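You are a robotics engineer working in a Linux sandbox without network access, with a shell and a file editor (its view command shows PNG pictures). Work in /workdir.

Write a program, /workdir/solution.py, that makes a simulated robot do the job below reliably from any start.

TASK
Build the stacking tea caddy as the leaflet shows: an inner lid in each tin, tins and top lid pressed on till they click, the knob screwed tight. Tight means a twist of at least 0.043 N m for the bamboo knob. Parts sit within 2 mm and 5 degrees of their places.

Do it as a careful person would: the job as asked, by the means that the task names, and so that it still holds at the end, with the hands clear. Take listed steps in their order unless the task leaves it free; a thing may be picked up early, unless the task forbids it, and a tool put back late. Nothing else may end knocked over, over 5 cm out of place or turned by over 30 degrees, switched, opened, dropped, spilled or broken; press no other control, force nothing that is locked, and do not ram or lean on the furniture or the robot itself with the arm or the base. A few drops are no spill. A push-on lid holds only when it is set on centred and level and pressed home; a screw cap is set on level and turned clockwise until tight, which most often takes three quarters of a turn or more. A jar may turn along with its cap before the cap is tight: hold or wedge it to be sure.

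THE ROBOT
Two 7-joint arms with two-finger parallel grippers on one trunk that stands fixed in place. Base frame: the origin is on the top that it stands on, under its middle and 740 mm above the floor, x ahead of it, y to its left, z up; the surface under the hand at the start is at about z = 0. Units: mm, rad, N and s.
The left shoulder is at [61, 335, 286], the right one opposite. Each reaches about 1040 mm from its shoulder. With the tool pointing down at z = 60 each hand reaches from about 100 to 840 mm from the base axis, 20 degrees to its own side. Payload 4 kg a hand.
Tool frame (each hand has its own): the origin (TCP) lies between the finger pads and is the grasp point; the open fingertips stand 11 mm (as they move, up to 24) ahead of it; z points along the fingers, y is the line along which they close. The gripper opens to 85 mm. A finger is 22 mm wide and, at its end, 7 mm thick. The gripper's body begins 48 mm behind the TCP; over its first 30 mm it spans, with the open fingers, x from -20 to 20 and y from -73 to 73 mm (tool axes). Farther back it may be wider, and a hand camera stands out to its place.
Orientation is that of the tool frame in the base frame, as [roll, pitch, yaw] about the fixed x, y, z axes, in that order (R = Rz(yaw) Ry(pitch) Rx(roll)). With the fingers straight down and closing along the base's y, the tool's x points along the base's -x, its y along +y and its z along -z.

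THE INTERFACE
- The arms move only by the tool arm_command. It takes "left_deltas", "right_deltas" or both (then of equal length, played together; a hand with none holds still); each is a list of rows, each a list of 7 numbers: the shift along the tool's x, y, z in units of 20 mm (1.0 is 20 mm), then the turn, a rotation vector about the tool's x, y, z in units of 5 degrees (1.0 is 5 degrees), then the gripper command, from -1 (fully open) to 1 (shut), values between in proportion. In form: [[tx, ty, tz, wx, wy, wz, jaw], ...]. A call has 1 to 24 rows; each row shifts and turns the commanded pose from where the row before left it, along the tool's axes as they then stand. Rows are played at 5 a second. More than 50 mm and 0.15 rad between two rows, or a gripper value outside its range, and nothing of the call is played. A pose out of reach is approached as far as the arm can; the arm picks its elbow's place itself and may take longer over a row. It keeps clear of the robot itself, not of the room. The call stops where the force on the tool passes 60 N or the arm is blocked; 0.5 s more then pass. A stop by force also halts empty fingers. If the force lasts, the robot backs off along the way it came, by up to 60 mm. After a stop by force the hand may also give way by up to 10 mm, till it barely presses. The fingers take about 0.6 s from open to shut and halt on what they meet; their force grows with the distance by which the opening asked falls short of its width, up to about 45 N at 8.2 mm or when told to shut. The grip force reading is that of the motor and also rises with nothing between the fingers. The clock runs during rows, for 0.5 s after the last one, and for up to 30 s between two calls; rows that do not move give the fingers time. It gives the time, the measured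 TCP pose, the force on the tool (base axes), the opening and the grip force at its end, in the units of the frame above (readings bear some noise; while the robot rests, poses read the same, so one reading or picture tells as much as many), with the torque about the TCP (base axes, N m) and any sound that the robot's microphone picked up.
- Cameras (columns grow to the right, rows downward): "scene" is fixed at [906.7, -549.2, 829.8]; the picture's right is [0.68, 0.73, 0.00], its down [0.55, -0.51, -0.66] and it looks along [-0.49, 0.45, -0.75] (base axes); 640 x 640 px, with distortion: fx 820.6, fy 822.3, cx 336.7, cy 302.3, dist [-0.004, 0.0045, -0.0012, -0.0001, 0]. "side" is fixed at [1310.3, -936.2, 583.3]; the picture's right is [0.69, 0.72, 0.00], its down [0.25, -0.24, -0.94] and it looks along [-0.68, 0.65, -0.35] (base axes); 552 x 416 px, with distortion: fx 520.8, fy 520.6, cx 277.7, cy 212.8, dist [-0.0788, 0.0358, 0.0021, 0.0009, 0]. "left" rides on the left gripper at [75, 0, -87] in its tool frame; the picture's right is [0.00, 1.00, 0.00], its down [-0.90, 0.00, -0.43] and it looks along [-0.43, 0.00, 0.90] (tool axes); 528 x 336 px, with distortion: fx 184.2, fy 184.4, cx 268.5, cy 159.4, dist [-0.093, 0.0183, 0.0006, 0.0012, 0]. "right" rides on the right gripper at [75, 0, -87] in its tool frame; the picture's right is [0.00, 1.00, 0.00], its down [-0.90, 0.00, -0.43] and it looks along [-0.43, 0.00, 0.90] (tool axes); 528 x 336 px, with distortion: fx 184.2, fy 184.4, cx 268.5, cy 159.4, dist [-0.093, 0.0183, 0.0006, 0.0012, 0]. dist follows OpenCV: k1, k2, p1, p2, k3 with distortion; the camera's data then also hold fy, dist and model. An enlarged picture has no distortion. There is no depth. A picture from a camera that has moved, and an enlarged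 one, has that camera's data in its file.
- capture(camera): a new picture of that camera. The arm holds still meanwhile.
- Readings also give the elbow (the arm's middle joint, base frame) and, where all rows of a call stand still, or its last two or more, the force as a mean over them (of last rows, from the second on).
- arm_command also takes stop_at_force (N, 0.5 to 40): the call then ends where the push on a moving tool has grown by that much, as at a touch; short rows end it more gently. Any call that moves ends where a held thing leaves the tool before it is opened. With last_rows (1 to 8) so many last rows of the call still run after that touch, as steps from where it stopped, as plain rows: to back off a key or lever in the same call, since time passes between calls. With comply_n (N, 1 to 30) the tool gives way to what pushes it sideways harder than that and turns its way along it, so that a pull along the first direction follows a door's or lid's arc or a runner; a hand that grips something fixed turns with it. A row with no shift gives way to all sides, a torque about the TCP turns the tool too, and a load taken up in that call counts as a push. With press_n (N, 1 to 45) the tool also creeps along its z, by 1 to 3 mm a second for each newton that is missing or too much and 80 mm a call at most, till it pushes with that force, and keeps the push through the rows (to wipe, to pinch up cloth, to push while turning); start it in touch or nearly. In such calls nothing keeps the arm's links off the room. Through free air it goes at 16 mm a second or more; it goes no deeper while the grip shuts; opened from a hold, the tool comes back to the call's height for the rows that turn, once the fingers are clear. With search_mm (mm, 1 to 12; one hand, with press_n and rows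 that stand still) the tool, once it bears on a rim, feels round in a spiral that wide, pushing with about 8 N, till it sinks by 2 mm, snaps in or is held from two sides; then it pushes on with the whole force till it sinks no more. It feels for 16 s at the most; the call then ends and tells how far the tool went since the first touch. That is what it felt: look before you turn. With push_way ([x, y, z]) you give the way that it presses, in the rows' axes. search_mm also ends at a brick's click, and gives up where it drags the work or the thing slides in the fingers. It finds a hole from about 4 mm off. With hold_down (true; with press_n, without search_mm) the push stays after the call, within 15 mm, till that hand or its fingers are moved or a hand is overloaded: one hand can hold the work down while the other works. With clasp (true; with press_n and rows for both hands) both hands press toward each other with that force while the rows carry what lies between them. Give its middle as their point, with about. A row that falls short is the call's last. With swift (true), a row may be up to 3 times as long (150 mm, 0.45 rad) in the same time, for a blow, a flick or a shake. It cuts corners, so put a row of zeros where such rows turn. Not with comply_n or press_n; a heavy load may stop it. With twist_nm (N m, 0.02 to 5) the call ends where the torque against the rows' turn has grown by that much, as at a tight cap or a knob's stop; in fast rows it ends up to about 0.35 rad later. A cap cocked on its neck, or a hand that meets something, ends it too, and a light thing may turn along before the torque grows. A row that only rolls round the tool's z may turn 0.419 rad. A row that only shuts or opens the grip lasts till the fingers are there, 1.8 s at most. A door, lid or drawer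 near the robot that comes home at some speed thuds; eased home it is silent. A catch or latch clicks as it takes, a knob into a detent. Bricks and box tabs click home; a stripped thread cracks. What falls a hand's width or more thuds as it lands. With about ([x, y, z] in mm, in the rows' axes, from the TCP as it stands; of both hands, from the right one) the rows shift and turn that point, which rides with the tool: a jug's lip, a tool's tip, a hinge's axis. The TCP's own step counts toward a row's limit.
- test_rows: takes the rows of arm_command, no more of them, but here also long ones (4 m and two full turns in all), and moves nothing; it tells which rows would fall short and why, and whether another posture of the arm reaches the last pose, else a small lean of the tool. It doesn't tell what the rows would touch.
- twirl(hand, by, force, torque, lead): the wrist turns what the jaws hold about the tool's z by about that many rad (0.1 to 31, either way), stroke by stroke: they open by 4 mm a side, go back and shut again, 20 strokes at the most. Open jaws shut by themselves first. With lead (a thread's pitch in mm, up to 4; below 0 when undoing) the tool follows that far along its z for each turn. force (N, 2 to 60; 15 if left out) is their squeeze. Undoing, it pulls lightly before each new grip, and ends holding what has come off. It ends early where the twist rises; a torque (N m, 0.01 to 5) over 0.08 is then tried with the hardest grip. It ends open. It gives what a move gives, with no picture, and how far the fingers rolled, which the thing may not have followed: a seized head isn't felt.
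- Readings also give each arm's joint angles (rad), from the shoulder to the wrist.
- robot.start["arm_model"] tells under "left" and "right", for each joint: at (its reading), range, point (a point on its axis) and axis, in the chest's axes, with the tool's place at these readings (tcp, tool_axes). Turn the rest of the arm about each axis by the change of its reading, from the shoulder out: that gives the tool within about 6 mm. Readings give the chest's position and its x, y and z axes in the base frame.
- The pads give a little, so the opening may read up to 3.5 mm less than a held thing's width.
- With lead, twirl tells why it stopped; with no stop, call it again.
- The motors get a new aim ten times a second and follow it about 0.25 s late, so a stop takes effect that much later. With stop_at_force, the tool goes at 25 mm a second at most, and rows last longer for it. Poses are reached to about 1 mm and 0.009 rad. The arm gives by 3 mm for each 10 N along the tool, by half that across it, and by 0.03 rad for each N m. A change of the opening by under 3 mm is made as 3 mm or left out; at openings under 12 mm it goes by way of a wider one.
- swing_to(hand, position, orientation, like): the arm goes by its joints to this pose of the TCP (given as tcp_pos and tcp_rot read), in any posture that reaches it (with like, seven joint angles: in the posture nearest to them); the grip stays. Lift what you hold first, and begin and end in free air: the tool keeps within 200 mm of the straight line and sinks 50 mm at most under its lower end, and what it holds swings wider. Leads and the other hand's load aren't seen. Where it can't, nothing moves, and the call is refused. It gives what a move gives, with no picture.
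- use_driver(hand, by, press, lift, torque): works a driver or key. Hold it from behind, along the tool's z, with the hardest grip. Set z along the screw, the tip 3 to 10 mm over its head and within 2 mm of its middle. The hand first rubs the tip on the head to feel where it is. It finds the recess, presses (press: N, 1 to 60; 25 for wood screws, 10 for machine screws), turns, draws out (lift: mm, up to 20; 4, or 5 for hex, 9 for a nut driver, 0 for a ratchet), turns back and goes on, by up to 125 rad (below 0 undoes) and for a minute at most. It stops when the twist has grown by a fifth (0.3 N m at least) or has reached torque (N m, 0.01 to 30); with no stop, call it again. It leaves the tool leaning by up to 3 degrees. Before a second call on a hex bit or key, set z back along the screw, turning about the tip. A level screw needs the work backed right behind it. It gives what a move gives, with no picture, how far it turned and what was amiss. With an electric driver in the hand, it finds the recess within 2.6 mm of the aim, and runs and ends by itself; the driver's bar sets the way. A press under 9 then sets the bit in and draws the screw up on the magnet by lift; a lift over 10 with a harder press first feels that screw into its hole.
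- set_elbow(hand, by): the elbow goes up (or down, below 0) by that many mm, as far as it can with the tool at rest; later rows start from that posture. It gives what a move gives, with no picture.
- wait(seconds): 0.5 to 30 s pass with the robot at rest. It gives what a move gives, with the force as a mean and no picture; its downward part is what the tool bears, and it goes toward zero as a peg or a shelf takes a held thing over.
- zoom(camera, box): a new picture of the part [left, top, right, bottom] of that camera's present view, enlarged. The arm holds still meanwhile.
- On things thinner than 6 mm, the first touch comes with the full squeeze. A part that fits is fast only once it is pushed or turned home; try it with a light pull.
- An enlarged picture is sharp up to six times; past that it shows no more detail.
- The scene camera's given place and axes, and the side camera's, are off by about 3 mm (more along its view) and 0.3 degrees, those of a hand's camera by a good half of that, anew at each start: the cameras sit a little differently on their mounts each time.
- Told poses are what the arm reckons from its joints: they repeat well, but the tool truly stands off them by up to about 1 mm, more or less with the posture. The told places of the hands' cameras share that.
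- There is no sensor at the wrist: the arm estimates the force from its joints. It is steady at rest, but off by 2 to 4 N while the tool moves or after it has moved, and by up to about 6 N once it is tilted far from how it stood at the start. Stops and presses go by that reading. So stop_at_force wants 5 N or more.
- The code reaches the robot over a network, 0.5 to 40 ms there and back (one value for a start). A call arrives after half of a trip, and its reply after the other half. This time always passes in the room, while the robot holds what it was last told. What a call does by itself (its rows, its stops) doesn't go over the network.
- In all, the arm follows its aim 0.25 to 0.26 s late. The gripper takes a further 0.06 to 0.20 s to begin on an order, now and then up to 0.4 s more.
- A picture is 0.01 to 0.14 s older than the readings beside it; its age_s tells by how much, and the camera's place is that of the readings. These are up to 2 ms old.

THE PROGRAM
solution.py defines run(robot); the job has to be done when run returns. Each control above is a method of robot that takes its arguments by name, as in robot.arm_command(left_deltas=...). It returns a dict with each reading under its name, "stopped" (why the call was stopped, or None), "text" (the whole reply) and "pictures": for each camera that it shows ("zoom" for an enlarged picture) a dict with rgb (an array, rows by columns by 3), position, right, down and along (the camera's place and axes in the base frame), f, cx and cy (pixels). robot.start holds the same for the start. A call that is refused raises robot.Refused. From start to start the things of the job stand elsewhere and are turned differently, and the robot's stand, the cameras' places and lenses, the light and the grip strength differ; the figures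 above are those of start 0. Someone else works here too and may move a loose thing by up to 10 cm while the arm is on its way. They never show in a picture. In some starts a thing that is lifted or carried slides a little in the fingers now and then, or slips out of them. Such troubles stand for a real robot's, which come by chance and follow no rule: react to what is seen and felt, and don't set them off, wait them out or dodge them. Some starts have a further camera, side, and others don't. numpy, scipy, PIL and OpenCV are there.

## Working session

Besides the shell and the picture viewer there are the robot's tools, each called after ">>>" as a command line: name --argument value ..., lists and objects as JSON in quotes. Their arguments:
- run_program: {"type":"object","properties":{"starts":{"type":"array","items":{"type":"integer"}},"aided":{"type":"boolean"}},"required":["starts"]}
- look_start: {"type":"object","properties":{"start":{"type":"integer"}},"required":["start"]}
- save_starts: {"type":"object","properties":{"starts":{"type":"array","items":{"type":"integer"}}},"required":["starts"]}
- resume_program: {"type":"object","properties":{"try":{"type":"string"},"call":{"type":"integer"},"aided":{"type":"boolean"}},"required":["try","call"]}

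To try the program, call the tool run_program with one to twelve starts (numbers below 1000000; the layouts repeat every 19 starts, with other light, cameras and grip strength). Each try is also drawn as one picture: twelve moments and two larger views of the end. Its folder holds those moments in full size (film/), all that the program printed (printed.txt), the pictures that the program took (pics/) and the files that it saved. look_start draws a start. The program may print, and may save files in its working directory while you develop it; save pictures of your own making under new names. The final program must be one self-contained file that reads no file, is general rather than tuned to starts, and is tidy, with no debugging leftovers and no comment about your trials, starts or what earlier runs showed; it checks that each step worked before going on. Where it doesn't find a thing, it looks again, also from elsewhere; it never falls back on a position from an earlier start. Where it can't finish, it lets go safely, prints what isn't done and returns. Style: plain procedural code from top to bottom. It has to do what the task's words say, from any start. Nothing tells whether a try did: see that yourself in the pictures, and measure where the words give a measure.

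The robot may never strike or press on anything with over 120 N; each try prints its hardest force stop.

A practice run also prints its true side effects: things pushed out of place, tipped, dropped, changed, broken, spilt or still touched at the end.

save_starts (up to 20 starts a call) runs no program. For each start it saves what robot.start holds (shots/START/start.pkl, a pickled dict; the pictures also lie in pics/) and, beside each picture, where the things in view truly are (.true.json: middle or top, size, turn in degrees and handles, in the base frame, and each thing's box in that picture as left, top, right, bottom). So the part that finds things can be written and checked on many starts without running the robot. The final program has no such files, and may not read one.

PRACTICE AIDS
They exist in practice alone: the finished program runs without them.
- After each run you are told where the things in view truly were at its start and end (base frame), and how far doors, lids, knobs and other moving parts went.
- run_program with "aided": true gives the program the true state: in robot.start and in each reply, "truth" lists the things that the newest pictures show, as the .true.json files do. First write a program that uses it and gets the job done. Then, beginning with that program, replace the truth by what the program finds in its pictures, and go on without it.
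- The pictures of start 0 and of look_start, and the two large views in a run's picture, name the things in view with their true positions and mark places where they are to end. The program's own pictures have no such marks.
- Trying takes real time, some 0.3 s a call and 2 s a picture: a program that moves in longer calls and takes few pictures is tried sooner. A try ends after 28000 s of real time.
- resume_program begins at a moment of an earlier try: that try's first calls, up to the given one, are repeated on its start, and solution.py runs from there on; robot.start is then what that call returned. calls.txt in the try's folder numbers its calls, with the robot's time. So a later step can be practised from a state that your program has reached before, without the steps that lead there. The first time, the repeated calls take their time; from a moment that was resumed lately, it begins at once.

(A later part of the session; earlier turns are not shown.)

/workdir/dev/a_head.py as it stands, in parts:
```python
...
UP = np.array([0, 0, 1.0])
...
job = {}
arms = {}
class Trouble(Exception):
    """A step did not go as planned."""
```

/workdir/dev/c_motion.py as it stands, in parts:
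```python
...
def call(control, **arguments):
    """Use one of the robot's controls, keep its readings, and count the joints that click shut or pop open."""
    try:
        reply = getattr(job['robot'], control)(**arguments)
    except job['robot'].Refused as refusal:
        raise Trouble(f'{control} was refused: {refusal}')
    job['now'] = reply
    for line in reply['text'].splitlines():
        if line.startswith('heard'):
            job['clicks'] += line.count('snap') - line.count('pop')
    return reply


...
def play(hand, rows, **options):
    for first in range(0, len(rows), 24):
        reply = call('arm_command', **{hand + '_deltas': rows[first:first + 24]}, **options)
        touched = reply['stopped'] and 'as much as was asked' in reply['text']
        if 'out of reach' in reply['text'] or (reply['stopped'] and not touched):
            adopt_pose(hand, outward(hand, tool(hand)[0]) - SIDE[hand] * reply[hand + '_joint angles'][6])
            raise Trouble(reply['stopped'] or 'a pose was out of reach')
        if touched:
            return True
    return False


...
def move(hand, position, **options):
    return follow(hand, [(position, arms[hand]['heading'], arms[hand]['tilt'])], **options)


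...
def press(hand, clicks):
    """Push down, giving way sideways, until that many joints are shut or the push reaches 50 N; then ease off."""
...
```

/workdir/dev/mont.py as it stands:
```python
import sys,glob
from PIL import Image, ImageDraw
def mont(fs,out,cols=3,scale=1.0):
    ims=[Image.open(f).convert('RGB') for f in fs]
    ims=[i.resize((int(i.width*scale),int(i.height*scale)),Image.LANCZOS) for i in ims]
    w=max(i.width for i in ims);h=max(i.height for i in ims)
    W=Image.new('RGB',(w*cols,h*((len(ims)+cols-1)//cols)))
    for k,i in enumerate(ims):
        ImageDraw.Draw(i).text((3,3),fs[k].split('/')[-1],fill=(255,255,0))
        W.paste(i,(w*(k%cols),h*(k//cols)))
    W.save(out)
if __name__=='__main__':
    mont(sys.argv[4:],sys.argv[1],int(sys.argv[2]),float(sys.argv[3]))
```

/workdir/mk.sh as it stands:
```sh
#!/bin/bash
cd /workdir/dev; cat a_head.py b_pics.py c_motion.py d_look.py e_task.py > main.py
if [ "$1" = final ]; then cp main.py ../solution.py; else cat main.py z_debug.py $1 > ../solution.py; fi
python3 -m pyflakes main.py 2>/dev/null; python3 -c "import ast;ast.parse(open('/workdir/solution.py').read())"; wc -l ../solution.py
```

```bash
cd /workdir; cat dev/e_task.py dev/z_debug.py
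```

```text
# ---------------------------------------------------------------- choosing a grasp

def hand_points(opening):
    """Points on the outside of a hand with its camera, in the tool's frame."""
    half, tip = opening / 2, fingertip(opening)
    boxes = [((-11, 11), (half, half + 8), (-10, tip)), ((-14, 14), (half, half + 28), (-35, -10)),
             ((-20, 20), (0, 74), (-90, -35)), ((-55, 105), (0, 25), (-120, -82)), ((-45, 90), (0, 45), (-170, -135))]
    points = np.vstack([np.stack(np.meshgrid(*[np.linspace(*side, 3) for side in box]), -1).reshape(-1, 3)
                        for box in boxes])
    return np.vstack([points, points * [1, -1, 1]])


def clearance(hand, pose, opening, posts):
    """The least gap between the hand and upright posts (x, y, radius, height); below 0 if it dips to the table."""
    points = pose[0] + hand_points(opening) @ frame(*pose[1:]).T
    posts = np.array(posts + [(0, 0, 70, 900), (60, 330, 55, 900), (60, -330, 55, 900)])
    aside = np.linalg.norm(points[:, None, :2] - posts[:, :2], axis=2) - posts[:, 2]
    return min(np.maximum(aside, points[:, 2:] - posts[:, 3]).min(), 3 * (points[-len(points) // 5:, 2].min() - 8))


def posts_except(seen):
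    """The loose parts other than this one, as posts."""
    return [(*middle(name, other)[:2], PARTS[name].radius, PARTS[name].height)
            for name, other in job['loose'] if other is not seen]


def upright_pose(held, origin, heading):
    """The pose of the hand that stands the held part upright on the origin."""
    tilt = np.arctan2(held.axes[0, 2], -held.axes[2, 2])
    return origin - frame(heading, tilt) @ held.origin, heading, tilt


def placing_heading(hand, name, held, base):
    """The best heading at which to set the held part on the caddy, with its cost."""
    origin = np.r_[job['axis'][hand][:2], base]
    choices = [(np.inf, None)]
    for turn in np.radians([0, 30, -30, 60, -60, 90, -90]):
        position, heading, tilt = pose = upright_pose(held, origin, outward(hand, origin) + turn)
        if all(reaches(hand, position + rise * UP, heading, tilt) for rise in (0, 50)):
            gap = clearance(hand, pose, GRIPS[PARTS[name].shape].opening, posts_except(None))
            choices.append((4 * abs(turn) + 30 * abs(tilt) + 6 * max(0, 12 - gap), heading))
    return min(choices, key=lambda choice: choice[0])


def grasp_pose(name, seen, heading, tilt):
    """The pose of the hand round the part, and the part's pose in the tool's frame."""
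    how, axes = GRIPS[PARTS[name].shape], frame(heading, tilt)
    position = seen.origin + seen.axes[:, 2] * how.level - axes[:, 2] * how.depth
    lowest = position[2] - fingertip(how.width) * np.cos(tilt) - 11 * abs(np.sin(tilt))
    position = position + UP * max(0, how.floor - lowest)
    return (position, heading, tilt), Seen(seen.match, (seen.origin - position) @ axes, axes.T @ seen.axes)


def choose_grasp(name, seen, base, hands):
    """The hand, heading and tilt that reach the part, keep clear of its neighbours and can set it on upright."""
    axis, choices = seen.axes[:, 2], []
    for hand in hands:
        bearing = outward(hand, seen.origin)
        if axis[2] > 0.7:
            turns, tilts = np.radians(np.arange(-120, 121, 15)), np.radians([0, 10, 17, 24, 31, 38, -15, -25])
        else:
            turns = wrap(np.arctan2(axis[1], axis[0]) - bearing + np.array([0, np.pi]))
            tilts = np.radians([-25, -15, 25, 35, 45, 55])
        posts = posts_except(seen) + [(*job['axis'][hand][:2], 29, job['height']), (*job['axis'][hand][:2], 62, 22)]
        for tilt in tilts:
            for turn in turns:
                pose, held = grasp_pose(name, seen, bearing + turn, tilt)
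                if held.axes[2, 2] < -0.2 and all(reaches(hand, pose[0] + rise * UP, *pose[1:]) for rise in (0, 110)):
                    gap = clearance(hand, pose, GRIPS[PARTS[name].shape].opening, posts)
                    cost = 4 * abs(turn) + 30 * abs(tilt) + 6 * max(0, 8 - gap) + 0.7 * max(0, 25 - gap)
                    choices.append((cost + 6 * arms[hand]['parked'], hand, pose, held))
    choices = [(cost + placing_heading(hand, name, held, base)[0], hand, pose)
               for cost, hand, pose, held in sorted(choices, key=lambda choice: choice[0])[:12]]
    cost, hand, pose = min(choices, key=lambda choice: choice[0], default=(np.inf, None, None))
    if cost > 200:
        raise Trouble(f'no hand can get at the {name}')
    return hand, pose


# ---------------------------------------------------------------- stacking

def check_stack(hand, name, base, proud=0):
    """Look at the part on top of the caddy; True if it sits level and at its height. Keeps the caddy's axis."""
    seen = look_at_stack(hand, name, base + proud)
    rise = axis_point(name, seen)[2] - PARTS[name].height * 0.75 - base
    if seen.match < GOOD_MATCH or seen.axes[2, 2] < np.cos(0.07) or not -3 < rise < proud + 3:
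        return False
    job['axis'][hand] = axis_point(name, seen) * [1, 1, 0]
    return True


def approach(name, base):
    """Bring the better hand over the part and measure it there; follow the part if it has been moved."""
    for _ in range(5):
        seen = find(name)
        hand, (position, heading, tilt) = choose_grasp(name, seen, base, SIDE)
        if arms[hand]['parked'] and not check_stack(hand, *job['last']):
            raise Trouble(f"the {job['last'][0]} is no longer in its place")
        arms[hand]['opening'] = GRIPS[PARTS[name].shape].opening
        travel(hand, position + 75 * UP - 15 * frame(heading, tilt)[:, 2], heading, tilt)
        centre = middle(name, seen)
        forget(seen)
        close = recognise(zoom(hand, centre, PARTS[name].radius * 1.3 + 32), name, centre, 16)
        if close.match > 0.4:
            job['loose'].insert(0, (name, close))
            if np.linalg.norm(middle(name, close) - centre) < 25:
                return hand, close
        else:
            others = len(job['loose'])
            spot(hand, capture(hand), name, 1, near=centre)
            job['loose'] = job['loose'][others:] + job['loose'][:others]
    raise Trouble(f'the {name} could not be found from close by')


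def pick(name, base):
    """Take the part off the table. Gives the hand and how the part should lie in it."""
    how = GRIPS[PARTS[name].shape]
    hand, seen = approach(name, base)
    _, (position, heading, tilt) = choose_grasp(name, seen, base, [hand])
    travel(hand, position + 55 * UP, heading, tilt)
    forget(seen)
    if feel(hand, position, step=8) and tool(hand)[0][2] > position[2] + 2:
        raise Trouble(f'the fingers met something on their way to the {name}')
    grip(hand, 0)
    if abs(width(hand) - how.width) > 4:
        raise Trouble(f'the fingers did not close on the {name}')
    arms[hand]['taken from'] = (position, heading, tilt)
    return hand, grasp_pose(name, seen, heading, tilt)[1]


def set_on(hand, name, held, base):
    """Carry the part over the caddy, line it up by the camera, lower it until it rests, and let go."""
    part = PARTS[name]
    how = GRIPS[part.shape]
    rest = job['axis'][hand] + UP * (base + how.proud)
    hover = np.r_[rest[:2], job['height'] + 22]
    heading = placing_heading(hand, name, held, base)[1]
    travel(hand, *upright_pose(held, hover, heading), hanging=max(25, np.linalg.norm(held.origin)))
    for _ in range(3):
        held = look_in_hand(hand, name, held)
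        position, _, tilt = upright_pose(held, hover, heading)
        if abs(tilt - arms[hand]['tilt']) < 0.035:
            break
        follow(hand, [(position, heading, tilt)])
    mouth = held.origin + held.axes[:, 2] * min(10, part.height / 2)
    goal = rest + UP * min(10, part.height / 2) - tool(hand)[1] @ mouth
    for aside in [np.zeros(3), np.zeros(3), *circle(1.4, 0, np.arange(0, 2 * np.pi, np.pi / 3))]:
        settle(hand, goal + aside + UP * 13)
        if abs(width(hand) - how.width) > 4:
            raise Trouble(f'the {name} slipped out of the fingers')
        feel(hand, goal + aside - UP * 5)
        if tool(hand)[0][2] - goal[2] < 2.5:
            grip(hand, how.opening)
            arms[hand]['taken from'] = None
            return
    raise Trouble(f'the {name} does not go on')


def press_home(hand, opening, level, clicks):
    """Press on top of the caddy with the fingertips until that many joints have clicked."""
    arms[hand]['opening'] = opening
    touch = job['axis'][hand] + UP * (level + fingertip(opening))
    settle(hand, touch + 12 * UP)
    arms[hand]['idle force'] = force(hand)
    feel(hand, touch - 3 * UP)
    pressed = press(hand, clicks)
    move(hand, touch + 25 * UP)
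    if not pressed:
        raise Trouble('the press did not take')
    job['clicks'] = clicks


def let_go(hand):
    """After a mishap: put back what the hand still holds, open the fingers and rise."""
    arm = arms[hand]
    if arm['parked']:
        return
    taken_from, arm['taken from'] = arm['taken from'], None
    if taken_from and width(hand) > 6:
        travel(hand, taken_from[0] + 30 * UP, *taken_from[1:], hanging=50)
        feel(hand, taken_from[0] - 2 * UP)
    if arm['opening'] == 0:
        grip(hand, min(85, width(hand) + 13))
    move(hand, arm['position'] + 50 * UP)


def add_part(name, base, clicks):
    """One step of the leaflet, tried again after a mishap."""
    how = GRIPS[PARTS[name].shape]
    for _ in range(5):
        try:
            hand, held = pick(name, base)
            set_on(hand, name, held, base)
        except Trouble as trouble:
            print(f'{trouble}; trying again')
            for hand in SIDE:
                let_go(hand)
            continue
        if not check_stack(hand, name, base, how.proud):
            raise Trouble(f'the {name} does not sit right')
        job['height'] = max(job['height'], base + how.proud + PARTS[name].height)
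        if how.press:
            press_home(hand, how.press[0], base + how.press[1], clicks)
        job['last'] = (name, base, how.proud if name == 'knob' else 0)
        return
    raise Trouble(f'the {name} could not be put on')


# ---------------------------------------------------------------- screwing

def hold_top_lid(hand, base):
    """Grip the top lid from the hand's own side, camera below, leaving room above it. Gives the heading."""
    if not check_stack(hand, *job['last']):
        raise Trouble('the knob is no longer on its stud')
    tilt = np.radians(-62)
    for heading in SIDE[hand] * np.radians([90, 75, 60, 45]):
        fingers = frame(heading, tilt)[:, 2]
        position = job['axis'][hand] + UP * (base + 10) - 6 * fingers
        if np.linalg.norm(position - 309 * fingers - shoulder(hand)) > 320:
            break
    arms[hand]['opening'] = 85
    follow(hand, [(position - 110 * fingers + 55 * UP, heading, tilt), (position - 55 * fingers, heading, tilt)])
    arms[hand]['retreat'] = position - 110 * fingers + 55 * UP
    if feel(hand, position, step=8):
        raise Trouble('the holding hand met something')
    settle(hand, position)
    grip(hand, 0)
    if abs(width(hand) - GRIPS['top'].width) > 4:
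        raise Trouble('the fingers did not close on the top lid')
    return heading


def screw_knob(lid_base, knob_base):
    """One hand holds the top lid; the other turns the knob, stroke by stroke, until the holder feels it is tight."""
    how = GRIPS['knob']
    holder = 'left' if job['axis']['left'][1] > 0 else 'right'
    turner = OTHER[holder]
    park(turner)
    heading = hold_top_lid(holder, lid_base)
    gate = np.r_[job['axis'][turner][:2] + [-30, 80 * SIDE[turner]], 335]
    arms[turner].update(opening=how.opening, parked=False)
    follow(turner, [(gate, outward(turner, gate), 0)])
    if not check_stack(turner, *job['last']):
        raise Trouble('the knob is no longer on its stud')
    position = job['axis'][turner] + UP * (knob_base + how.proud + how.level + how.depth + 2)
    follow(turner, [(arms[turner]['position'], heading + 0.35, 0)])
    if feel(turner, position, step=8):
        raise Trouble('the turning hand met something')
    settle(turner, position)
    tight = 0
    for stroke in range(90):
        sunk = UP * min(how.proud, stroke * 0.7 / (2 * np.pi))
        follow(turner, [(position - sunk, heading + 0.35, 0)], turn=0.14, loaded=True)
        grip(turner, how.width - 4.5)
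        before = job['now'][holder + '_wrist_torque'][2]
        follow(turner, [(position - sunk - 2 * UP, heading - 0.35, 0)], turn=0.14, loaded=True)
        twist = before - job['now'][holder + '_wrist_torque'][2]
        grip(turner, how.width + 9)
        tight = tight + 1 if twist > 0.09 else 0
        if tight == 2:
            break
    follow(turner, [(position + 55 * UP, heading - 0.35, 0), (gate, outward(turner, gate), 0)])
    park(turner)
    grip(holder, 85)
    move(holder, arms[holder]['retreat'])
    follow(holder, [(arms[holder]['retreat'] + 30 * UP, heading, 0)])
    if tight < 2 or not check_stack(holder, 'knob', knob_base):
        raise Trouble('the knob did not come tight')
    return holder


# ---------------------------------------------------------------- the job

def prepare(robot):
    """Clear the view, find the parts, and calibrate both hand cameras on the foot."""
    job.update(robot=robot, now=robot.start, clicks=0, loose=[], axis={}, grey={}, cameras={},
               height=PARTS['foot'].height, last=('foot', 0))
    for hand in SIDE:
        arms[hand] = {'opening': 85, 'parked': False, 'mount error': np.zeros(3), 'taken from': None}
        adopt_pose(hand, outward(hand, tool(hand)[0]) - SIDE[hand] * robot.start[hand + '_joint angles'][6])
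    for camera, picture in robot.start['pictures'].items():
        view = job['cameras'][camera] = as_view(picture, camera)
        if camera in arms:
            position, axes = tool(camera)
            view.update({key: view[key] @ axes for key in ('right', 'down', 'along')})
            view['position'] = (view['position'] - position) @ axes
    for hand in SIDE:
        park(hand)
    wide = capture('scene')
    for name in PARTS:
        spot('scene', wide, name, 3 if name == 'inner lid' else 1)
    foot = find('foot')
    forget(foot)
    job['axis'] = {hand: foot.origin for hand in SIDE}
    for hand in SIDE:
        calibrate(hand)


def run(robot):
    to_do = [f'put on the {name}' for name, _ in STEPS] + ['screw the knob tight', 'check that all joints are shut']
    try:
        prepare(robot)
        clicks = 0
        for name, base in STEPS:
            clicks += GRIPS[PARTS[name].shape].press is not None
            add_part(name, base, clicks)
            to_do.pop(0)
        hand = screw_knob(STEPS[-2][1], STEPS[-1][1])
        to_do.pop(0)
        if job['clicks'] < clicks:
            press_home(hand, 0, STEPS[-1][1] + PARTS['knob'].height, clicks)
        print('The caddy is built.')
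    except Trouble as trouble:
        print(f'Stopped: {trouble}. Not done: {", ".join(to_do)}.')
    for hand in SIDE:
        park(hand)


import time as _time, pickle as _pickle
np.set_printoptions(precision=1, suppress=True, linewidth=200)
_T = {'truth': []}
def _log(*a): print('[%d %.0f]' % (_T.get('n', 0), job['now']['clock']), *a)
def _nm(n): return 'foot' if 'foot' in n else 'knob' if 'knob' in n else n.replace('stacking ', '')
def _true(name, c):
    L = [t for t in _T['truth'] if _nm(t['name']) == name]
    if not L: return ''
    t = min(L, key=lambda t: np.linalg.norm(c - t['centre']))
    return 'err %s tilt %s' % (c - t['centre'], t['tilt'])
_call = call
def call(control, **a):
    r = _call(control, **a); _T['n'] = _T.get('n', 0) + 1
    if 'truth' in r and control in ('zoom', 'capture'): _T['truth'] = r['truth']
    for l in r['text'].splitlines():
        if l.startswith('heard') or 'out of reach' in l or (l.startswith('stopped') and 'as much as' not in l): _log('  !!', l[:170])
    return r
def _ang(s): return round(float(np.degrees(np.arccos(np.clip(s.axes[2, 2], -1, 1)))), 1)
_recognise = recognise
def recognise(view, name, place, span):
    s = _recognise(view, name, place, span)
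    if 'dist' not in view: _log('  see', name, 'm %.2f' % s.match, middle(name, s), 'tilt', _ang(s), _true(name, middle(name, s)))
    return s
_las = look_at_stack
def look_at_stack(hand, name, base, heading=None):
    s = _las(hand, name, base, heading)
    _log('  stack', hand, name, 'm %.2f' % s.match, axis_point(name, s) - UP * (PARTS[name].height * .75 + base), 'tilt', _ang(s), _true(name, middle(name, s)))
    return s
_lih = look_in_hand
def look_in_hand(hand, name, held):
    s = _lih(hand, name, held); p, R = tool(hand)
    _log('  held', name, 'm %.2f' % s.match, 'moved', s.origin - held.origin, 'pitch', round(float(np.degrees(s.axes[0, 2] - held.axes[0, 2])), 1), 'w', width(hand), _true(name, p + R @ middle(name, s)))
    return s
_cg = choose_grasp
def choose_grasp(name, seen, base, hands):
    h, p = _cg(name, seen, base, hands)
    if len(hands) == 1: _log('GRASP', name, h, p[0], 'turn %.0f tilt %.0f' % (np.degrees(p[1] - outward(h, p[0])), np.degrees(p[2])))
    return h, p
_feel = feel
def feel(hand, position, step=3):
    t = _feel(hand, position, step)
    if t or step == 3: _log('  feel', t, tool(hand)[0] - position, 'F', force(hand))
    return t
_press = press
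def press(hand, clicks):
    n = _T['n']; t = _press(hand, clicks); _log('  press', t, 'steps', _T['n'] - n - 1, 'clicks', job['clicks'], 'z', tool(hand)[0][2], 'w', width(hand)); return t
_cal = calibrate
def calibrate(hand):
    _cal(hand); _log('CAL', hand, job['axis'][hand], arms[hand]['mount error'])
_grip = grip
def grip(hand, opening):
    if opening == 37: _T.setdefault('tw', []).append(int(round(100 * (_T['b'] - job['now'][OTHER[hand] + '_wrist_torque'][2]))))
    _grip(hand, opening)
    _T['b'] = job['now'][OTHER[hand] + '_wrist_torque'][2]
_run = run
def run(robot):
    t = _time.process_time()
    try: _run(robot)
    finally: _log('END twists', len(_T.get('tw', [])), *_T.get('tw', []), 'clicks', job['clicks'], 'cpu %.0f' % (_time.process_time() - t))
```

```bash
cd /workdir; python3 - <<'E'
p='dev/c_motion.py';s=open(p).read()
s=s.replace("    job['now'] = reply\n","    if 'clock' in reply:\n        job['now'] = reply\n")
open(p,'w').write(s)
E
./mk.sh; cat runs/025_start0/printed.txt | tail -30; cat runs/025_start0/calls.txt
```

```text
962 ../solution.py
  File "solution.py", line 886, in run
    prepare(robot)
    ~~~~~~~^^^^^^^
  File "solution.py", line 875, in prepare
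    spot('scene', wide, name, 3 if name == 'inner lid' else 1)
    ~~~~^^^^^^^^^^^^^^^^^^^^^^^^^^^^^^^^^^^^^^^^^^^^^^^^^^^^^^
  File "solution.py", line 488, in spot
    seen = recognise(zoom(camera, centre, PARTS[name].radius * 1.3 + 22), name, centre, 8)
  File "solution.py", line 924, in recognise
    if 'dist' not in view: _log('  see', name, 'm %.2f' % s.match, middle(name, s), 'tilt', _ang(s), _true(name, middle(name, s)))
                           ~~~~^^^^^^^^^^^^^^^^^^^^^^^^^^^^^^^^^^^^^^^^^^^^^^^^^^^^^^^^^^^^^^^^^^^^^^^^^^^^^^^^^^^^^^^^^^^^^^^^^^^
  File "solution.py", line 906, in _log
    def _log(*a): print('[%d %.0f]' % (_T.get('n', 0), job['now']['clock']), *a)
                                                       ~~~~~~~~~~^^^^^^^^^
KeyError: 'clock'

During handling of the above exception, another exception occurred:

Traceback (most recent call last):
  File "solution.py", line 961, in run
    finally: _log('END twists', len(_T.get('tw', [])), *_T.get('tw', []), 'clicks', job['clicks'], 'cpu %.0f' % (_time.process_time() - t))
             ~~~~^^^^^^^^^^^^^^^^^^^^^^^^^^^^^^^^^^^^^^^^^^^^^^^^^^^^^^^^^^^^^^^^^^^^^^^^^^^^^^^^^^^^^^^^^^^^^^^^^^^^^^^^^^^^^^^^^^^^^^^^^^
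  File "solution.py", line 906, in _log
    def _log(*a): print('[%d %.0f]' % (_T.get('n', 0), job['now']['clock']), *a)
                                                       ~~~~~~~~~~^^^^^^^^^
KeyError: 'clock'
1 1.6 s arm_command
2 6.9 s arm_command
3 9.2 s arm_command
4 10.3 s arm_command
5 15.7 s arm_command
6 18.0 s arm_command
7 18.0 s capture
8 18.6 s zoom
```

>>> run_program --starts '[0]' --aided true

```text
start 0: the program ran to its end; ended at 115 s after 64 calls; force stops 0; side effects: none; picture: runs/026_start0/film.png
truly, at the start (base frame, mm): inner lid middle [345.0, -71.0, 8.0], turned -67.0 degrees; inner lid middle [224.0, -218.0, 8.0], turned 43.0 degrees; inner lid middle [482.0, 96.0, 8.0], turned 34.0 degrees; green stacking tin middle [697.0, -74.0, 29.0], turned 17.0 degrees; red stacking tin middle [352.0, 36.0, 29.0], turned 36.0 degrees; blue stacking tin middle [162.0, 111.0, 29.0], turned 9.0 degrees; top lid middle [602.0, -255.0, 17.0], turned -81.0 degrees; bamboo knob middle [535.0, -141.0, 13.0], turned -171.0 degrees; leaflet middle [443.0, 280.0, 133.0], turned -7.0 degrees; bamboo caddy foot middle [470.0, -50.0, 19.0], turned 0.0 degrees
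truly, at the end (base frame, mm): inner lid middle [345.0, -71.0, 8.0], turned -67.0 degrees; inner lid middle [224.0, -218.0, 8.0], turned 43.0 degrees; inner lid middle [482.0, 96.0, 8.0], turned 34.0 degrees; green stacking tin middle [470.0, -50.0, 51.0], turned 29.0 degrees; red stacking tin middle [352.0, 36.0, 29.0], turned 36.0 degrees; blue stacking tin middle [162.0, 111.0, 29.0], turned 9.0 degrees; top lid middle [602.0, -255.0, 17.0], turned -81.0 degrees; bamboo knob middle [535.0, -141.0, 13.0], turned -171.0 degrees; leaflet middle [443.0, 280.0, 133.0], turned -7.0 degrees
[8 18]   see foot m 0.57 [472.1 -50.3  15.5] tilt 0.0 
[9 18]   see green tin m 0.53 [698.2 -73.   28.5] tilt 0.0 err [ 1.2  1.  -0.5] tilt 0
[10 18]   see red tin m 0.53 [354.8  35.3  28.5] tilt 0.0 err [ 2.8 -0.7 -0.5] tilt 0
[11 18]   see blue tin m 0.50 [165.9 109.   28.5] tilt 0.0 err [ 3.9 -2.  -0.5] tilt 0
[12 18]   see top lid m 0.48 [ 603.6 -253.9   16.5] tilt 0.0 err [ 1.6  1.1 -0.5] tilt 0
[13 18]   see knob m 0.64 [ 537.4 -140.4   12.5] tilt 0.0 err [ 2.4  0.6 -0.5] tilt 0
[14 18]   see inner lid m 0.68 [ 228.7 -218.     8.2] tilt 0.0 err [ 4.7 -0.   0.2] tilt 0
[15 18]   see inner lid m 0.68 [348.  -71.2   8.2] tilt 0.0 err [ 3.  -0.2  0.2] tilt 0
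[16 18]   see inner lid m 0.66 [483.6  94.9   8.2] tilt 0.0 err [ 1.6 -1.1  0.2] tilt 0
[21 35]   stack left foot m 0.48 [470.4 -51.4  -2.4] tilt 0.6 err [ 0.4 -1.4 -5.9] tilt 0
[24 42]   stack left foot m 0.49 [470.3 -51.5  -3.6] tilt 0.9 err [ 0.2 -1.6 -7.1] tilt 0
[26 46]   stack left foot m 0.44 [470.2 -50.8  -3.6] tilt 1.1 err [ 0.  -0.7 -7.1] tilt 0
[26 46] CAL left [470.3 -51.3   0. ] [ 0.2  0.1 -3.2]
[33 63]   stack right foot m 0.44 [472.3 -50.4   0.2] tilt 0.8 err [ 2.3 -0.3 -3.3] tilt 0
[36 70]   stack right foot m 0.44 [468.5 -49.9  -0. ] tilt 1.1 err [-1.5 -0.  -3.5] tilt 0
[38 73]   stack right foot m 0.46 [470.6 -48.9  -0.3] tilt 1.2 err [ 0.4  1.1 -3.7] tilt 0
[38 73] CAL right [470.4 -50.4   0. ] [-1.2  1.4 -0. ]
[40 76]   see green tin m 0.44 [697.2 -73.9  28.5] tilt 0.0 err [ 0.2  0.1 -0.5] tilt 0
[40 76] GRASP green tin right [697.2 -73.9  42. ] turn 0 tilt 0
[45 87]   held green tin m 0.50 moved [-0.3  0.6  0.4] pitch 0.0 w 56.9 err [ 0.  -0.5 -0.9] tilt 0
[47 90]   feel True [-0.1  0.1  3.9] F [-1.   0.9  2.7]
[50 93]   stack right green tin m 0.60 [470.3 -50.4  -1.6] tilt 0.1 err [ 0.3 -0.4 -1.1] tilt 0
[55 99]   feel True [ 0.3 -0.   4.4] F [0.1 1.2 2.7]
[61 106]   !! heard: snap
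[62 108]   !! stopped in row 6 (right hand): the held thing left the tool; the commanded pose is now the measured one
Stopped: stopped in row 6 (right hand): the held thing left the tool; the commanded pose is now the measured one. Not done: put on the green tin, put on the inner lid, put on the red tin, put on the inner lid, put on the blue tin, put on the inner lid, put on the top lid, put on the knob, screw the knob tight, check that all joints are shut.
[64 115] END twists 0 clicks 1 cpu 9
```

View /workdir/runs/026_start0/film.png

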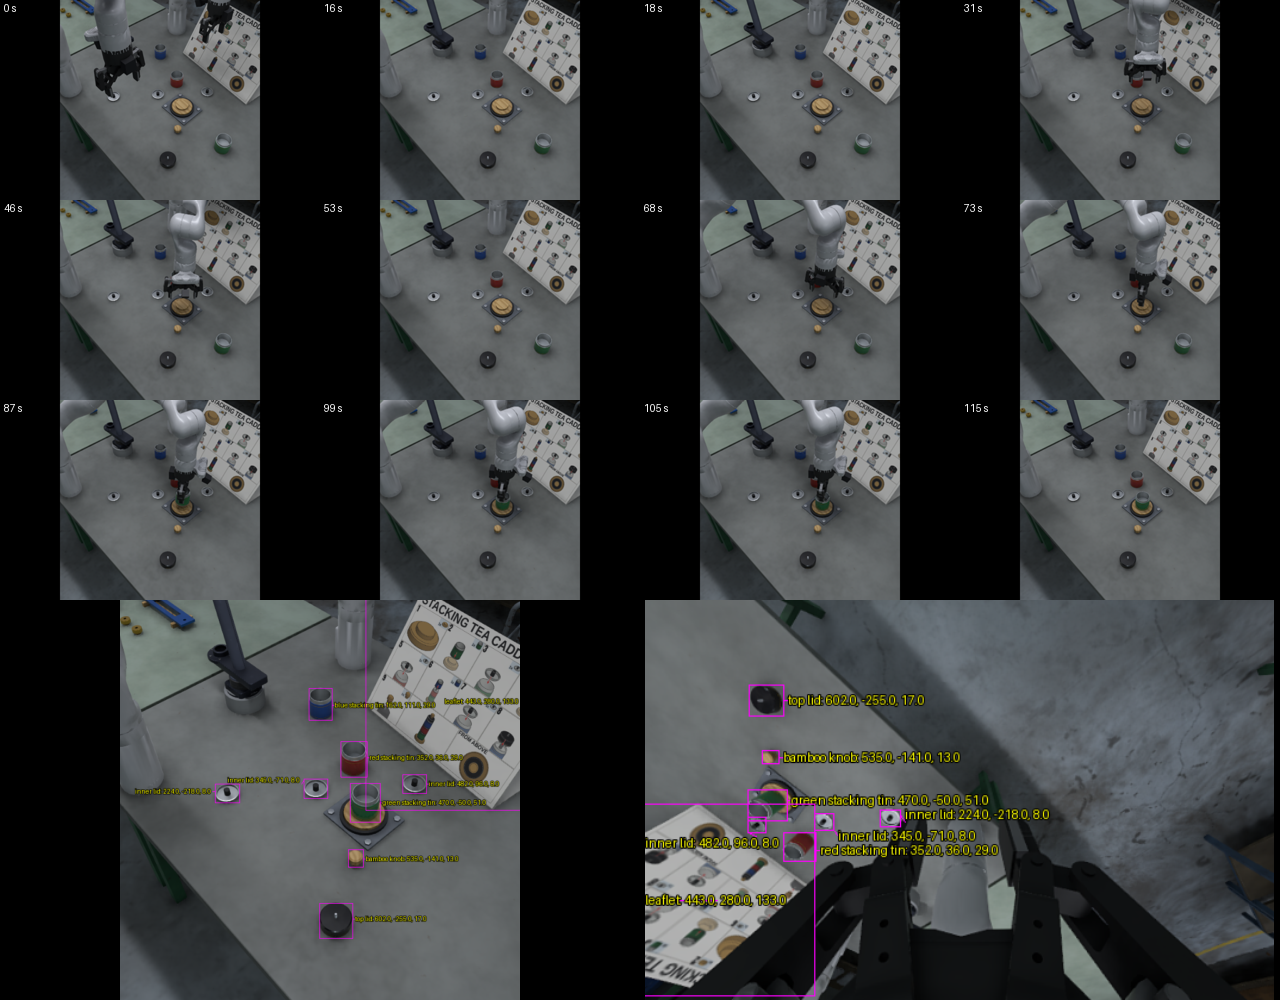

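```bash
cd /workdir; ls runs/026_start0 runs/026_start0/*/ ; tail -22 runs/026_start0/calls.txt
```

```text
runs/026_start0:
calls.txt
film
film.png
pics
printed.txt
solution.py

runs/026_start0/film/:
00_0s.png
01_16s.png
02_18s.png
03_31s.png
04_46s.png
05_53s.png
06_68s.png
07_73s.png
08_87s.png
09_99s.png
10_105s.png
11_115s.png

runs/026_start0/pics/:
000_left.json
000_left.png
000_right.json
000_right.png
000_scene.json
000_scene.png
000_side.json
000_side.png
009_scene.json
009_scene.png
010_zoom.json
010_zoom.png
011_zoom.json
011_zoom.png
012_zoom.json
012_zoom.png
013_zoom.json
013_zoom.png
014_zoom.json
014_zoom.png
015_zoom.json
015_zoom.png
016_zoom.json
016_zoom.png
018_zoom.json
018_zoom.png
019_zoom.json
019_zoom.png
023_left.json
023_left.png
025_zoom.json
025_zoom.png
029_zoom.json
029_zoom.png
032_zoom.json
032_zoom.png
039_right.json
039_right.png
041_zoom.json
041_zoom.png
045_zoom.json
045_zoom.png
048_zoom.json
048_zoom.png
050_zoom.json
050_zoom.png
057_zoom.json
057_zoom.png
063_zoom.json
063_zoom.png
43 83.3 s arm_command
44 86.7 s arm_command
45 86.7 s zoom
46 88.0 s arm_command
47 90.0 s arm_command
48 91.2 s arm_command
49 92.9 s arm_command
50 92.9 s zoom
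51 94.1 s arm_command
52 95.2 s arm_command
53 96.4 s arm_command
54 97.5 s arm_command
55 99.2 s arm_command
56 100.4 s arm_command
57 101.5 s arm_command
58 102.6 s arm_command
59 104.3 s arm_command
60 105.4 s arm_command
61 106.5 s arm_command
62 107.9 s arm_command
63 110.8 s arm_command
64 114.6 s arm_command
```

```bash
cd /workdir; python3 - <<'E'
p='dev/c_motion.py';s=open(p).read()
s=s.replace("""            raise Trouble(reply['stopped'] or 'a pose was out of reach')
""","""            if arms[hand]['pressing'] and 'left the tool' in reply['text']:
                return False
            raise Trouble(reply['stopped'] or 'a pose was out of reach')
""")
open(p,'w').write(s)
p='dev/e_task.py';s=open(p).read()
s=s.replace("""    pressed = press(hand, clicks)
    move(hand, touch + 25 * UP)
""","""    arms[hand]['pressing'] = True
    pressed = press(hand, clicks)
    move(hand, touch + 25 * UP)
    arms[hand]['pressing'] = False
""")
s=s.replace("'taken from': None}","'taken from': None, 'pressing': False}")
open(p,'w').write(s)
E
./mk.sh
```

```text
966 ../solution.py
```

>>> run_program --starts '[0]' --aided true

```text
start 0: the program ran to its end; ended at 566 s after 332 calls; force stops 0; side effects: none; picture: runs/027_start0/film.png
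truly, at the start (base frame, mm): inner lid middle [345.0, -71.0, 8.0], turned -67.0 degrees; inner lid middle [224.0, -218.0, 8.0], turned 43.0 degrees; inner lid middle [482.0, 96.0, 8.0], turned 34.0 degrees; green stacking tin middle [697.0, -74.0, 29.0], turned 17.0 degrees; red stacking tin middle [352.0, 36.0, 29.0], turned 36.0 degrees; blue stacking tin middle [162.0, 111.0, 29.0], turned 9.0 degrees; top lid middle [602.0, -255.0, 17.0], turned -81.0 degrees; bamboo knob middle [535.0, -141.0, 13.0], turned -171.0 degrees; leaflet middle [443.0, 280.0, 133.0], turned -7.0 degrees; bamboo caddy foot middle [470.0, -50.0, 19.0], turned 0.0 degrees
truly, at the end (base frame, mm): inner lid middle [345.0, -71.0, 8.0], turned -67.0 degrees; inner lid middle [470.0, -50.0, 81.0], turned 74.0 degrees; inner lid middle [482.0, 96.0, 8.0], turned 34.0 degrees; green stacking tin middle [470.0, -50.0, 51.0], turned 29.0 degrees; red stacking tin middle [352.0, 36.0, 29.0], turned 36.0 degrees; blue stacking tin middle [162.0, 111.0, 29.0], turned 9.0 degrees; top lid middle [602.0, -255.0, 17.0], turned -81.0 degrees; bamboo knob middle [535.0, -141.0, 13.0], turned -171.0 degrees; leaflet middle [443.0, 280.0, 133.0], turned -7.0 degrees
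 -0.7 -0.5] tilt 0
[255 436]   stack left inner lid m 0.65 [469.8 -50.5  -1.9] tilt 0.2 err [-0.1 -0.5 -1.7] tilt 0
[257 438]   see red tin m 0.00 [353.   35.   28.5] tilt 0.0 err [ 1.  -1.  -0.5] tilt 0
[262 446]   see red tin m 0.53 [354.8  35.3  28.5] tilt 0.0 err [ 2.8 -0.7 -0.5] tilt 0
[265 453]   stack left inner lid m 0.64 [469.9 -50.5  -2.1] tilt 0.2 err [-0.1 -0.5 -1.9] tilt 0
[267 455]   see red tin m 0.00 [352.8  35.4  28.5] tilt 0.0 err [ 0.8 -0.6 -0.5] tilt 0
[272 463]   see red tin m 0.53 [354.8  35.4  28.5] tilt 0.0 err [ 2.8 -0.6 -0.5] tilt 0
[275 470]   stack left inner lid m 0.66 [469.9 -50.3  -1.9] tilt 0.1 err [-0.1 -0.3 -1.7] tilt 0
[277 472]   see red tin m 0.00 [352.8  35.   28.5] tilt 0.0 err [ 0.8 -1.  -0.5] tilt 0
the red tin could not be found from close by; trying again
[283 480]   see red tin m 0.53 [354.8  35.3  28.5] tilt 0.0 err [ 2.8 -0.7 -0.5] tilt 0
[286 488]   stack left inner lid m 0.64 [470.1 -50.7  -1.6] tilt 0.5 err [ 0.1 -0.7 -1.4] tilt 0
[288 490]   see red tin m 0.00 [352.8  35.   28.5] tilt 0.0 err [ 0.8 -1.  -0.5] tilt 0
[293 497]   see red tin m 0.53 [354.8  35.3  28.5] tilt 0.0 err [ 2.8 -0.7 -0.5] tilt 0
[296 505]   stack left inner lid m 0.64 [469.8 -50.5  -1.8] tilt 0.2 err [-0.2 -0.5 -1.6] tilt 0
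[298 507]   see red tin m 0.00 [352.7  34.9  28.5] tilt 0.0 err [ 0.7 -1.1 -0.5] tilt 0
[303 514]   see red tin m 0.53 [354.8  35.3  28.5] tilt 0.0 err [ 2.8 -0.7 -0.5] tilt 0
[306 522]   stack left inner lid m 0.65 [470.  -50.7  -1.9] tilt 0.3 err [-0.  -0.7 -1.7] tilt 0
[308 524]   see red tin m 0.00 [352.7  35.   28.5] tilt 0.0 err [ 0.7 -1.  -0.5] tilt 0
[313 532]   see red tin m 0.53 [354.8  35.4  28.5] tilt 0.0 err [ 2.8 -0.6 -0.5] tilt 0
[316 539]   stack left inner lid m 0.65 [469.8 -50.5  -2. ] tilt 0.2 err [-0.1 -0.5 -1.8] tilt 0
[318 541]   see red tin m 0.00 [352.7  35.2  28.5] tilt 0.0 err [ 0.7 -0.8 -0.5] tilt 0
[323 548]   see red tin m 0.53 [354.8  35.3  28.5] tilt 0.0 err [ 2.8 -0.7 -0.5] tilt 0
[326 556]   stack left inner lid m 0.66 [469.8 -50.6  -1.8] tilt 0.2 err [-0.1 -0.6 -1.6] tilt 0
[328 558]   see red tin m 0.00 [352.9  35.1  28.5] tilt 0.0 err [ 0.9 -0.9 -0.5] tilt 0
the red tin could not be found from close by; trying again
Stopped: the red tin could not be put on. Not done: put on the red tin, put on the inner lid, put on the blue tin, put on the inner lid, put on the top lid, put on the knob, screw the knob tight, check that all joints are shut.
[332 566] END twists 0 clicks 1 cpu 26
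```

```bash
cd /workdir; head -75 runs/027_start0/printed.txt | tail -58; ls runs/027_start0/pics | grep png | sed -n 20,60p | tr '\n' ' '
```

```text
[40 77]   see green tin m 0.42 [697.3 -73.9  28.5] tilt 0.0 err [ 0.3  0.1 -0.5] tilt 0
[40 77] GRASP green tin right [697.3 -73.9  42. ] turn 0 tilt 0
[45 88]   held green tin m 0.52 moved [-0.1  0.7 -0.3] pitch -0.3 w 56.9 err [ 0.2 -0.4 -0.9] tilt 0
[48 92]   feel True [ 0.7 -0.2  3.8] F [-2.   0.9  2.8]
[51 95]   stack right green tin m 0.60 [470.5 -50.4  -1.3] tilt 0.3 err [-0.6 -0.4 -0.8] tilt 0
[56 101]   feel True [-0.6  0.   4.1] F [-0.5  0.3  1.6]
[63 110]   !! heard: snap
[64 111]   !! stopped in row 7 (right hand): the held thing left the tool; the commanded pose is now the measured one
[64 111]   press True steps 7 clicks 1 z 102.3 w 43.2
[70 126]   stack left green tin m 0.54 [470.3 -50.9  -0.7] tilt 0.1 err [ 0.3 -1.  -1.2] tilt 0
[72 130]   see inner lid m 0.76 [ 224.2 -219.     8.2] tilt 0.0 err [ 0.2 -1.   0.2] tilt 0
[72 130] GRASP inner lid left [ 224.2 -219.    30. ] turn 0 tilt 0
[77 140]   held inner lid m 0.48 moved [-0.2 -0.3  0.5] pitch 0.6 w 13.0 err [ 0.7 -1.  -1. ] tilt 0
[79 143]   feel True [0.5 0.3 3.9] F [-0.8 -1.6  2.4]
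[82 145]   stack left inner lid m 0.61 [469.8 -50.5  -2. ] tilt 0.2 err [-0.2 -0.4 -1.8] tilt 0
[84 148]   see red tin m 0.00 [352.7  35.1  28.5] tilt 0.0 err [ 0.7 -0.9 -0.5] tilt 0
[89 155]   see red tin m 0.53 [354.8  35.3  28.5] tilt 0.0 err [ 2.8 -0.7 -0.5] tilt 0
[92 162]   stack left inner lid m 0.65 [469.6 -50.4  -2.1] tilt 0.1 err [-0.3 -0.4 -1.9] tilt 0
[94 165]   see red tin m 0.00 [352.6  34.9  28.5] tilt 0.0 err [ 0.6 -1.1 -0.5] tilt 0
[99 172]   see red tin m 0.53 [354.8  35.3  28.5] tilt 0.0 err [ 2.8 -0.7 -0.5] tilt 0
[102 179]   stack left inner lid m 0.64 [469.9 -50.7  -1.5] tilt 0.4 err [-0.1 -0.7 -1.3] tilt 0
[104 182]   see red tin m 0.00 [352.6  35.   28.5] tilt 0.0 err [ 0.6 -1.  -0.5] tilt 0
[109 189]   see red tin m 0.53 [354.8  35.4  28.5] tilt 0.0 err [ 2.8 -0.6 -0.5] tilt 0
[112 196]   stack left inner lid m 0.65 [469.9 -50.5  -2. ] tilt 0.1 err [-0.1 -0.5 -1.8] tilt 0
[114 199]   see red tin m 0.00 [352.6  35.1  28.5] tilt 0.0 err [ 0.6 -0.9 -0.5] tilt 0
[119 206]   see red tin m 0.53 [354.8  35.3  28.5] tilt 0.0 err [ 2.8 -0.7 -0.5] tilt 0
[122 213]   stack left inner lid m 0.66 [469.8 -50.5  -2. ] tilt 0.0 err [-0.2 -0.5 -1.8] tilt 0
[124 216]   see red tin m 0.00 [352.6  35.   28.5] tilt 0.0 err [ 0.6 -1.  -0.5] tilt 0
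the red tin could not be found from close by; trying again
[130 224]   see red tin m 0.53 [354.8  35.3  28.5] tilt 0.0 err [ 2.8 -0.7 -0.5] tilt 0
[133 231]   stack left inner lid m 0.65 [469.8 -50.4  -1.9] tilt 0.1 err [-0.2 -0.5 -1.7] tilt 0
[135 233]   see red tin m 0.00 [352.7  34.9  28.5] tilt 0.0 err [ 0.7 -1.1 -0.5] tilt 0
[140 241]   see red tin m 0.53 [354.8  35.3  28.5] tilt 0.0 err [ 2.8 -0.7 -0.5] tilt 0
[143 248]   stack left inner lid m 0.65 [469.7 -50.5  -1.8] tilt 0.3 err [-0.3 -0.4 -1.6] tilt 0
[145 250]   see red tin m 0.00 [352.9  35.1  28.5] tilt 0.0 err [ 0.9 -0.9 -0.5] tilt 0
[150 258]   see red tin m 0.53 [354.8  35.3  28.5] tilt 0.0 err [ 2.8 -0.7 -0.5] tilt 0
[153 265]   stack left inner lid m 0.64 [469.8 -50.6  -2. ] tilt 0.2 err [-0.2 -0.6 -1.8] tilt 0
[155 267]   see red tin m 0.00 [352.9  35.3  28.5] tilt 0.0 err [ 0.9 -0.7 -0.5] tilt 0
[160 274]   see red tin m 0.53 [354.8  35.3  28.5] tilt 0.0 err [ 2.8 -0.7 -0.5] tilt 0
[163 282]   stack left inner lid m 0.65 [469.9 -50.6  -1.8] tilt 0.2 err [-0.1 -0.6 -1.6] tilt 0
[165 284]   see red tin m 0.00 [352.8  35.2  28.5] tilt 0.0 err [ 0.8 -0.8 -0.5] tilt 0
[170 292]   see red tin m 0.53 [354.8  35.3  28.5] tilt 0.0 err [ 2.8 -0.7 -0.5] tilt 0
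[173 299]   stack left inner lid m 0.65 [469.9 -50.5  -1.9] tilt 0.2 err [-0.1 -0.5 -1.7] tilt 0
[175 301]   see red tin m 0.00 [353.   35.   28.5] tilt 0.0 err [ 1.  -1.  -0.5] tilt 0
the red tin could not be found from close by; trying again
[181 309]   see red tin m 0.53 [354.8  35.3  28.5] tilt 0.0 err [ 2.8 -0.7 -0.5] tilt 0
[184 316]   stack left inner lid m 0.64 [469.9 -50.7  -1.9] tilt 0.2 err [-0.1 -0.7 -1.7] tilt 0
[186 319]   see red tin m 0.00 [352.7  34.9  28.5] tilt 0.0 err [ 0.7 -1.1 -0.5] tilt 0
[191 326]   see red tin m 0.53 [354.8  35.3  28.5] tilt 0.0 err [ 2.8 -0.7 -0.5] tilt 0
[194 333]   stack left inner lid m 0.65 [470.  -50.7  -2.1] tilt 0.1 err [-0.  -0.7 -1.9] tilt 0
[196 336]   see red tin m 0.00 [352.7  35.   28.5] tilt 0.0 err [ 0.7 -1.  -0.5] tilt 0
[201 343]   see red tin m 0.53 [354.8  35.3  28.5] tilt 0.0 err [ 2.8 -0.7 -0.5] tilt 0
[204 350]   stack left inner lid m 0.64 [469.9 -50.7  -1.6] tilt 0.6 err [-0.  -0.7 -1.4] tilt 0
[206 353]   see red tin m 0.00 [352.9  35.1  28.5] tilt 0.0 err [ 0.9 -0.9 -0.5] tilt 0
[211 360]   see red tin m 0.53 [354.8  35.3  28.5] tilt 0.0 err [ 2.8 -0.7 -0.5] tilt 0
[214 367]   stack left inner lid m 0.65 [469.7 -50.5  -1.9] tilt 0.2 err [-0.3 -0.5 -1.7] tilt 0
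[216 370]   see red tin m 0.00 [352.9  35.1  28.5] tilt 0.0 err [ 0.9 -0.9 -0.5] tilt 0
[221 377]   see red tin m 0.53 [354.8  35.3  28.5] tilt 0.0 err [ 2.8 -0.7 -0.5] tilt 0
042_zoom.png 046_zoom.png 049_zoom.png 051_zoom.png 058_zoom.png 065_zoom.png 089_zoom.png 091_zoom.png 097_zoom.png 103_zoom.png 105_zoom.png 106_left.png 110_scene.png 111_zoom.png 114_zoom.png 117_zoom.png 118_left.png 121_scene.png 122_zoom.png 125_zoom.png 128_zoom.png 129_left.png 132_scene.png 133_zoom.png 136_zoom.png 138_zoom.png 139_left.png 143_scene.png 144_zoom.png 147_zoom.png 149_zoom.png 150_left.png 155_scene.png 156_zoom.png 159_zoom.png 161_zoom.png 162_left.png 166_scene.png 167_zoom.png 170_zoom.png 172_zoom.png 
```

```bash
cd /workdir; python3 dev/mont.py /tmp/m.png 2 1 runs/027_start0/pics/{105_zoom,106_left,103_zoom,097_zoom}.png; cat dev/pj.py
```

```text
import numpy as np
def proj(c,P):
    d=np.atleast_2d(P)-c['position'];z=d@c['along'];x=d@c['right']/z;y=d@c['down']/z
    if 'dist' in c:
        k1,k2,p1,p2,k3=c['dist'];r2=x*x+y*y;g=1+k1*r2+k2*r2**2+k3*r2**3
        x,y=x*g+2*p1*x*y+p2*(r2+2*x*x),y*g+p1*(r2+2*y*y)+2*p2*x*y
    return np.c_[c['cx']+c['f']*x,c['cy']+c.get('fy',c['f'])*y]
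import json,cv2
def loadpic(f):
    c=json.load(open(f.replace('.png','.json')))
    c={k:(np.array(v,float) if isinstance(v,list) else v) for k,v in c.items()}
    c['rgb']=cv2.imread(f)[...,::-1].copy()
    return c
```

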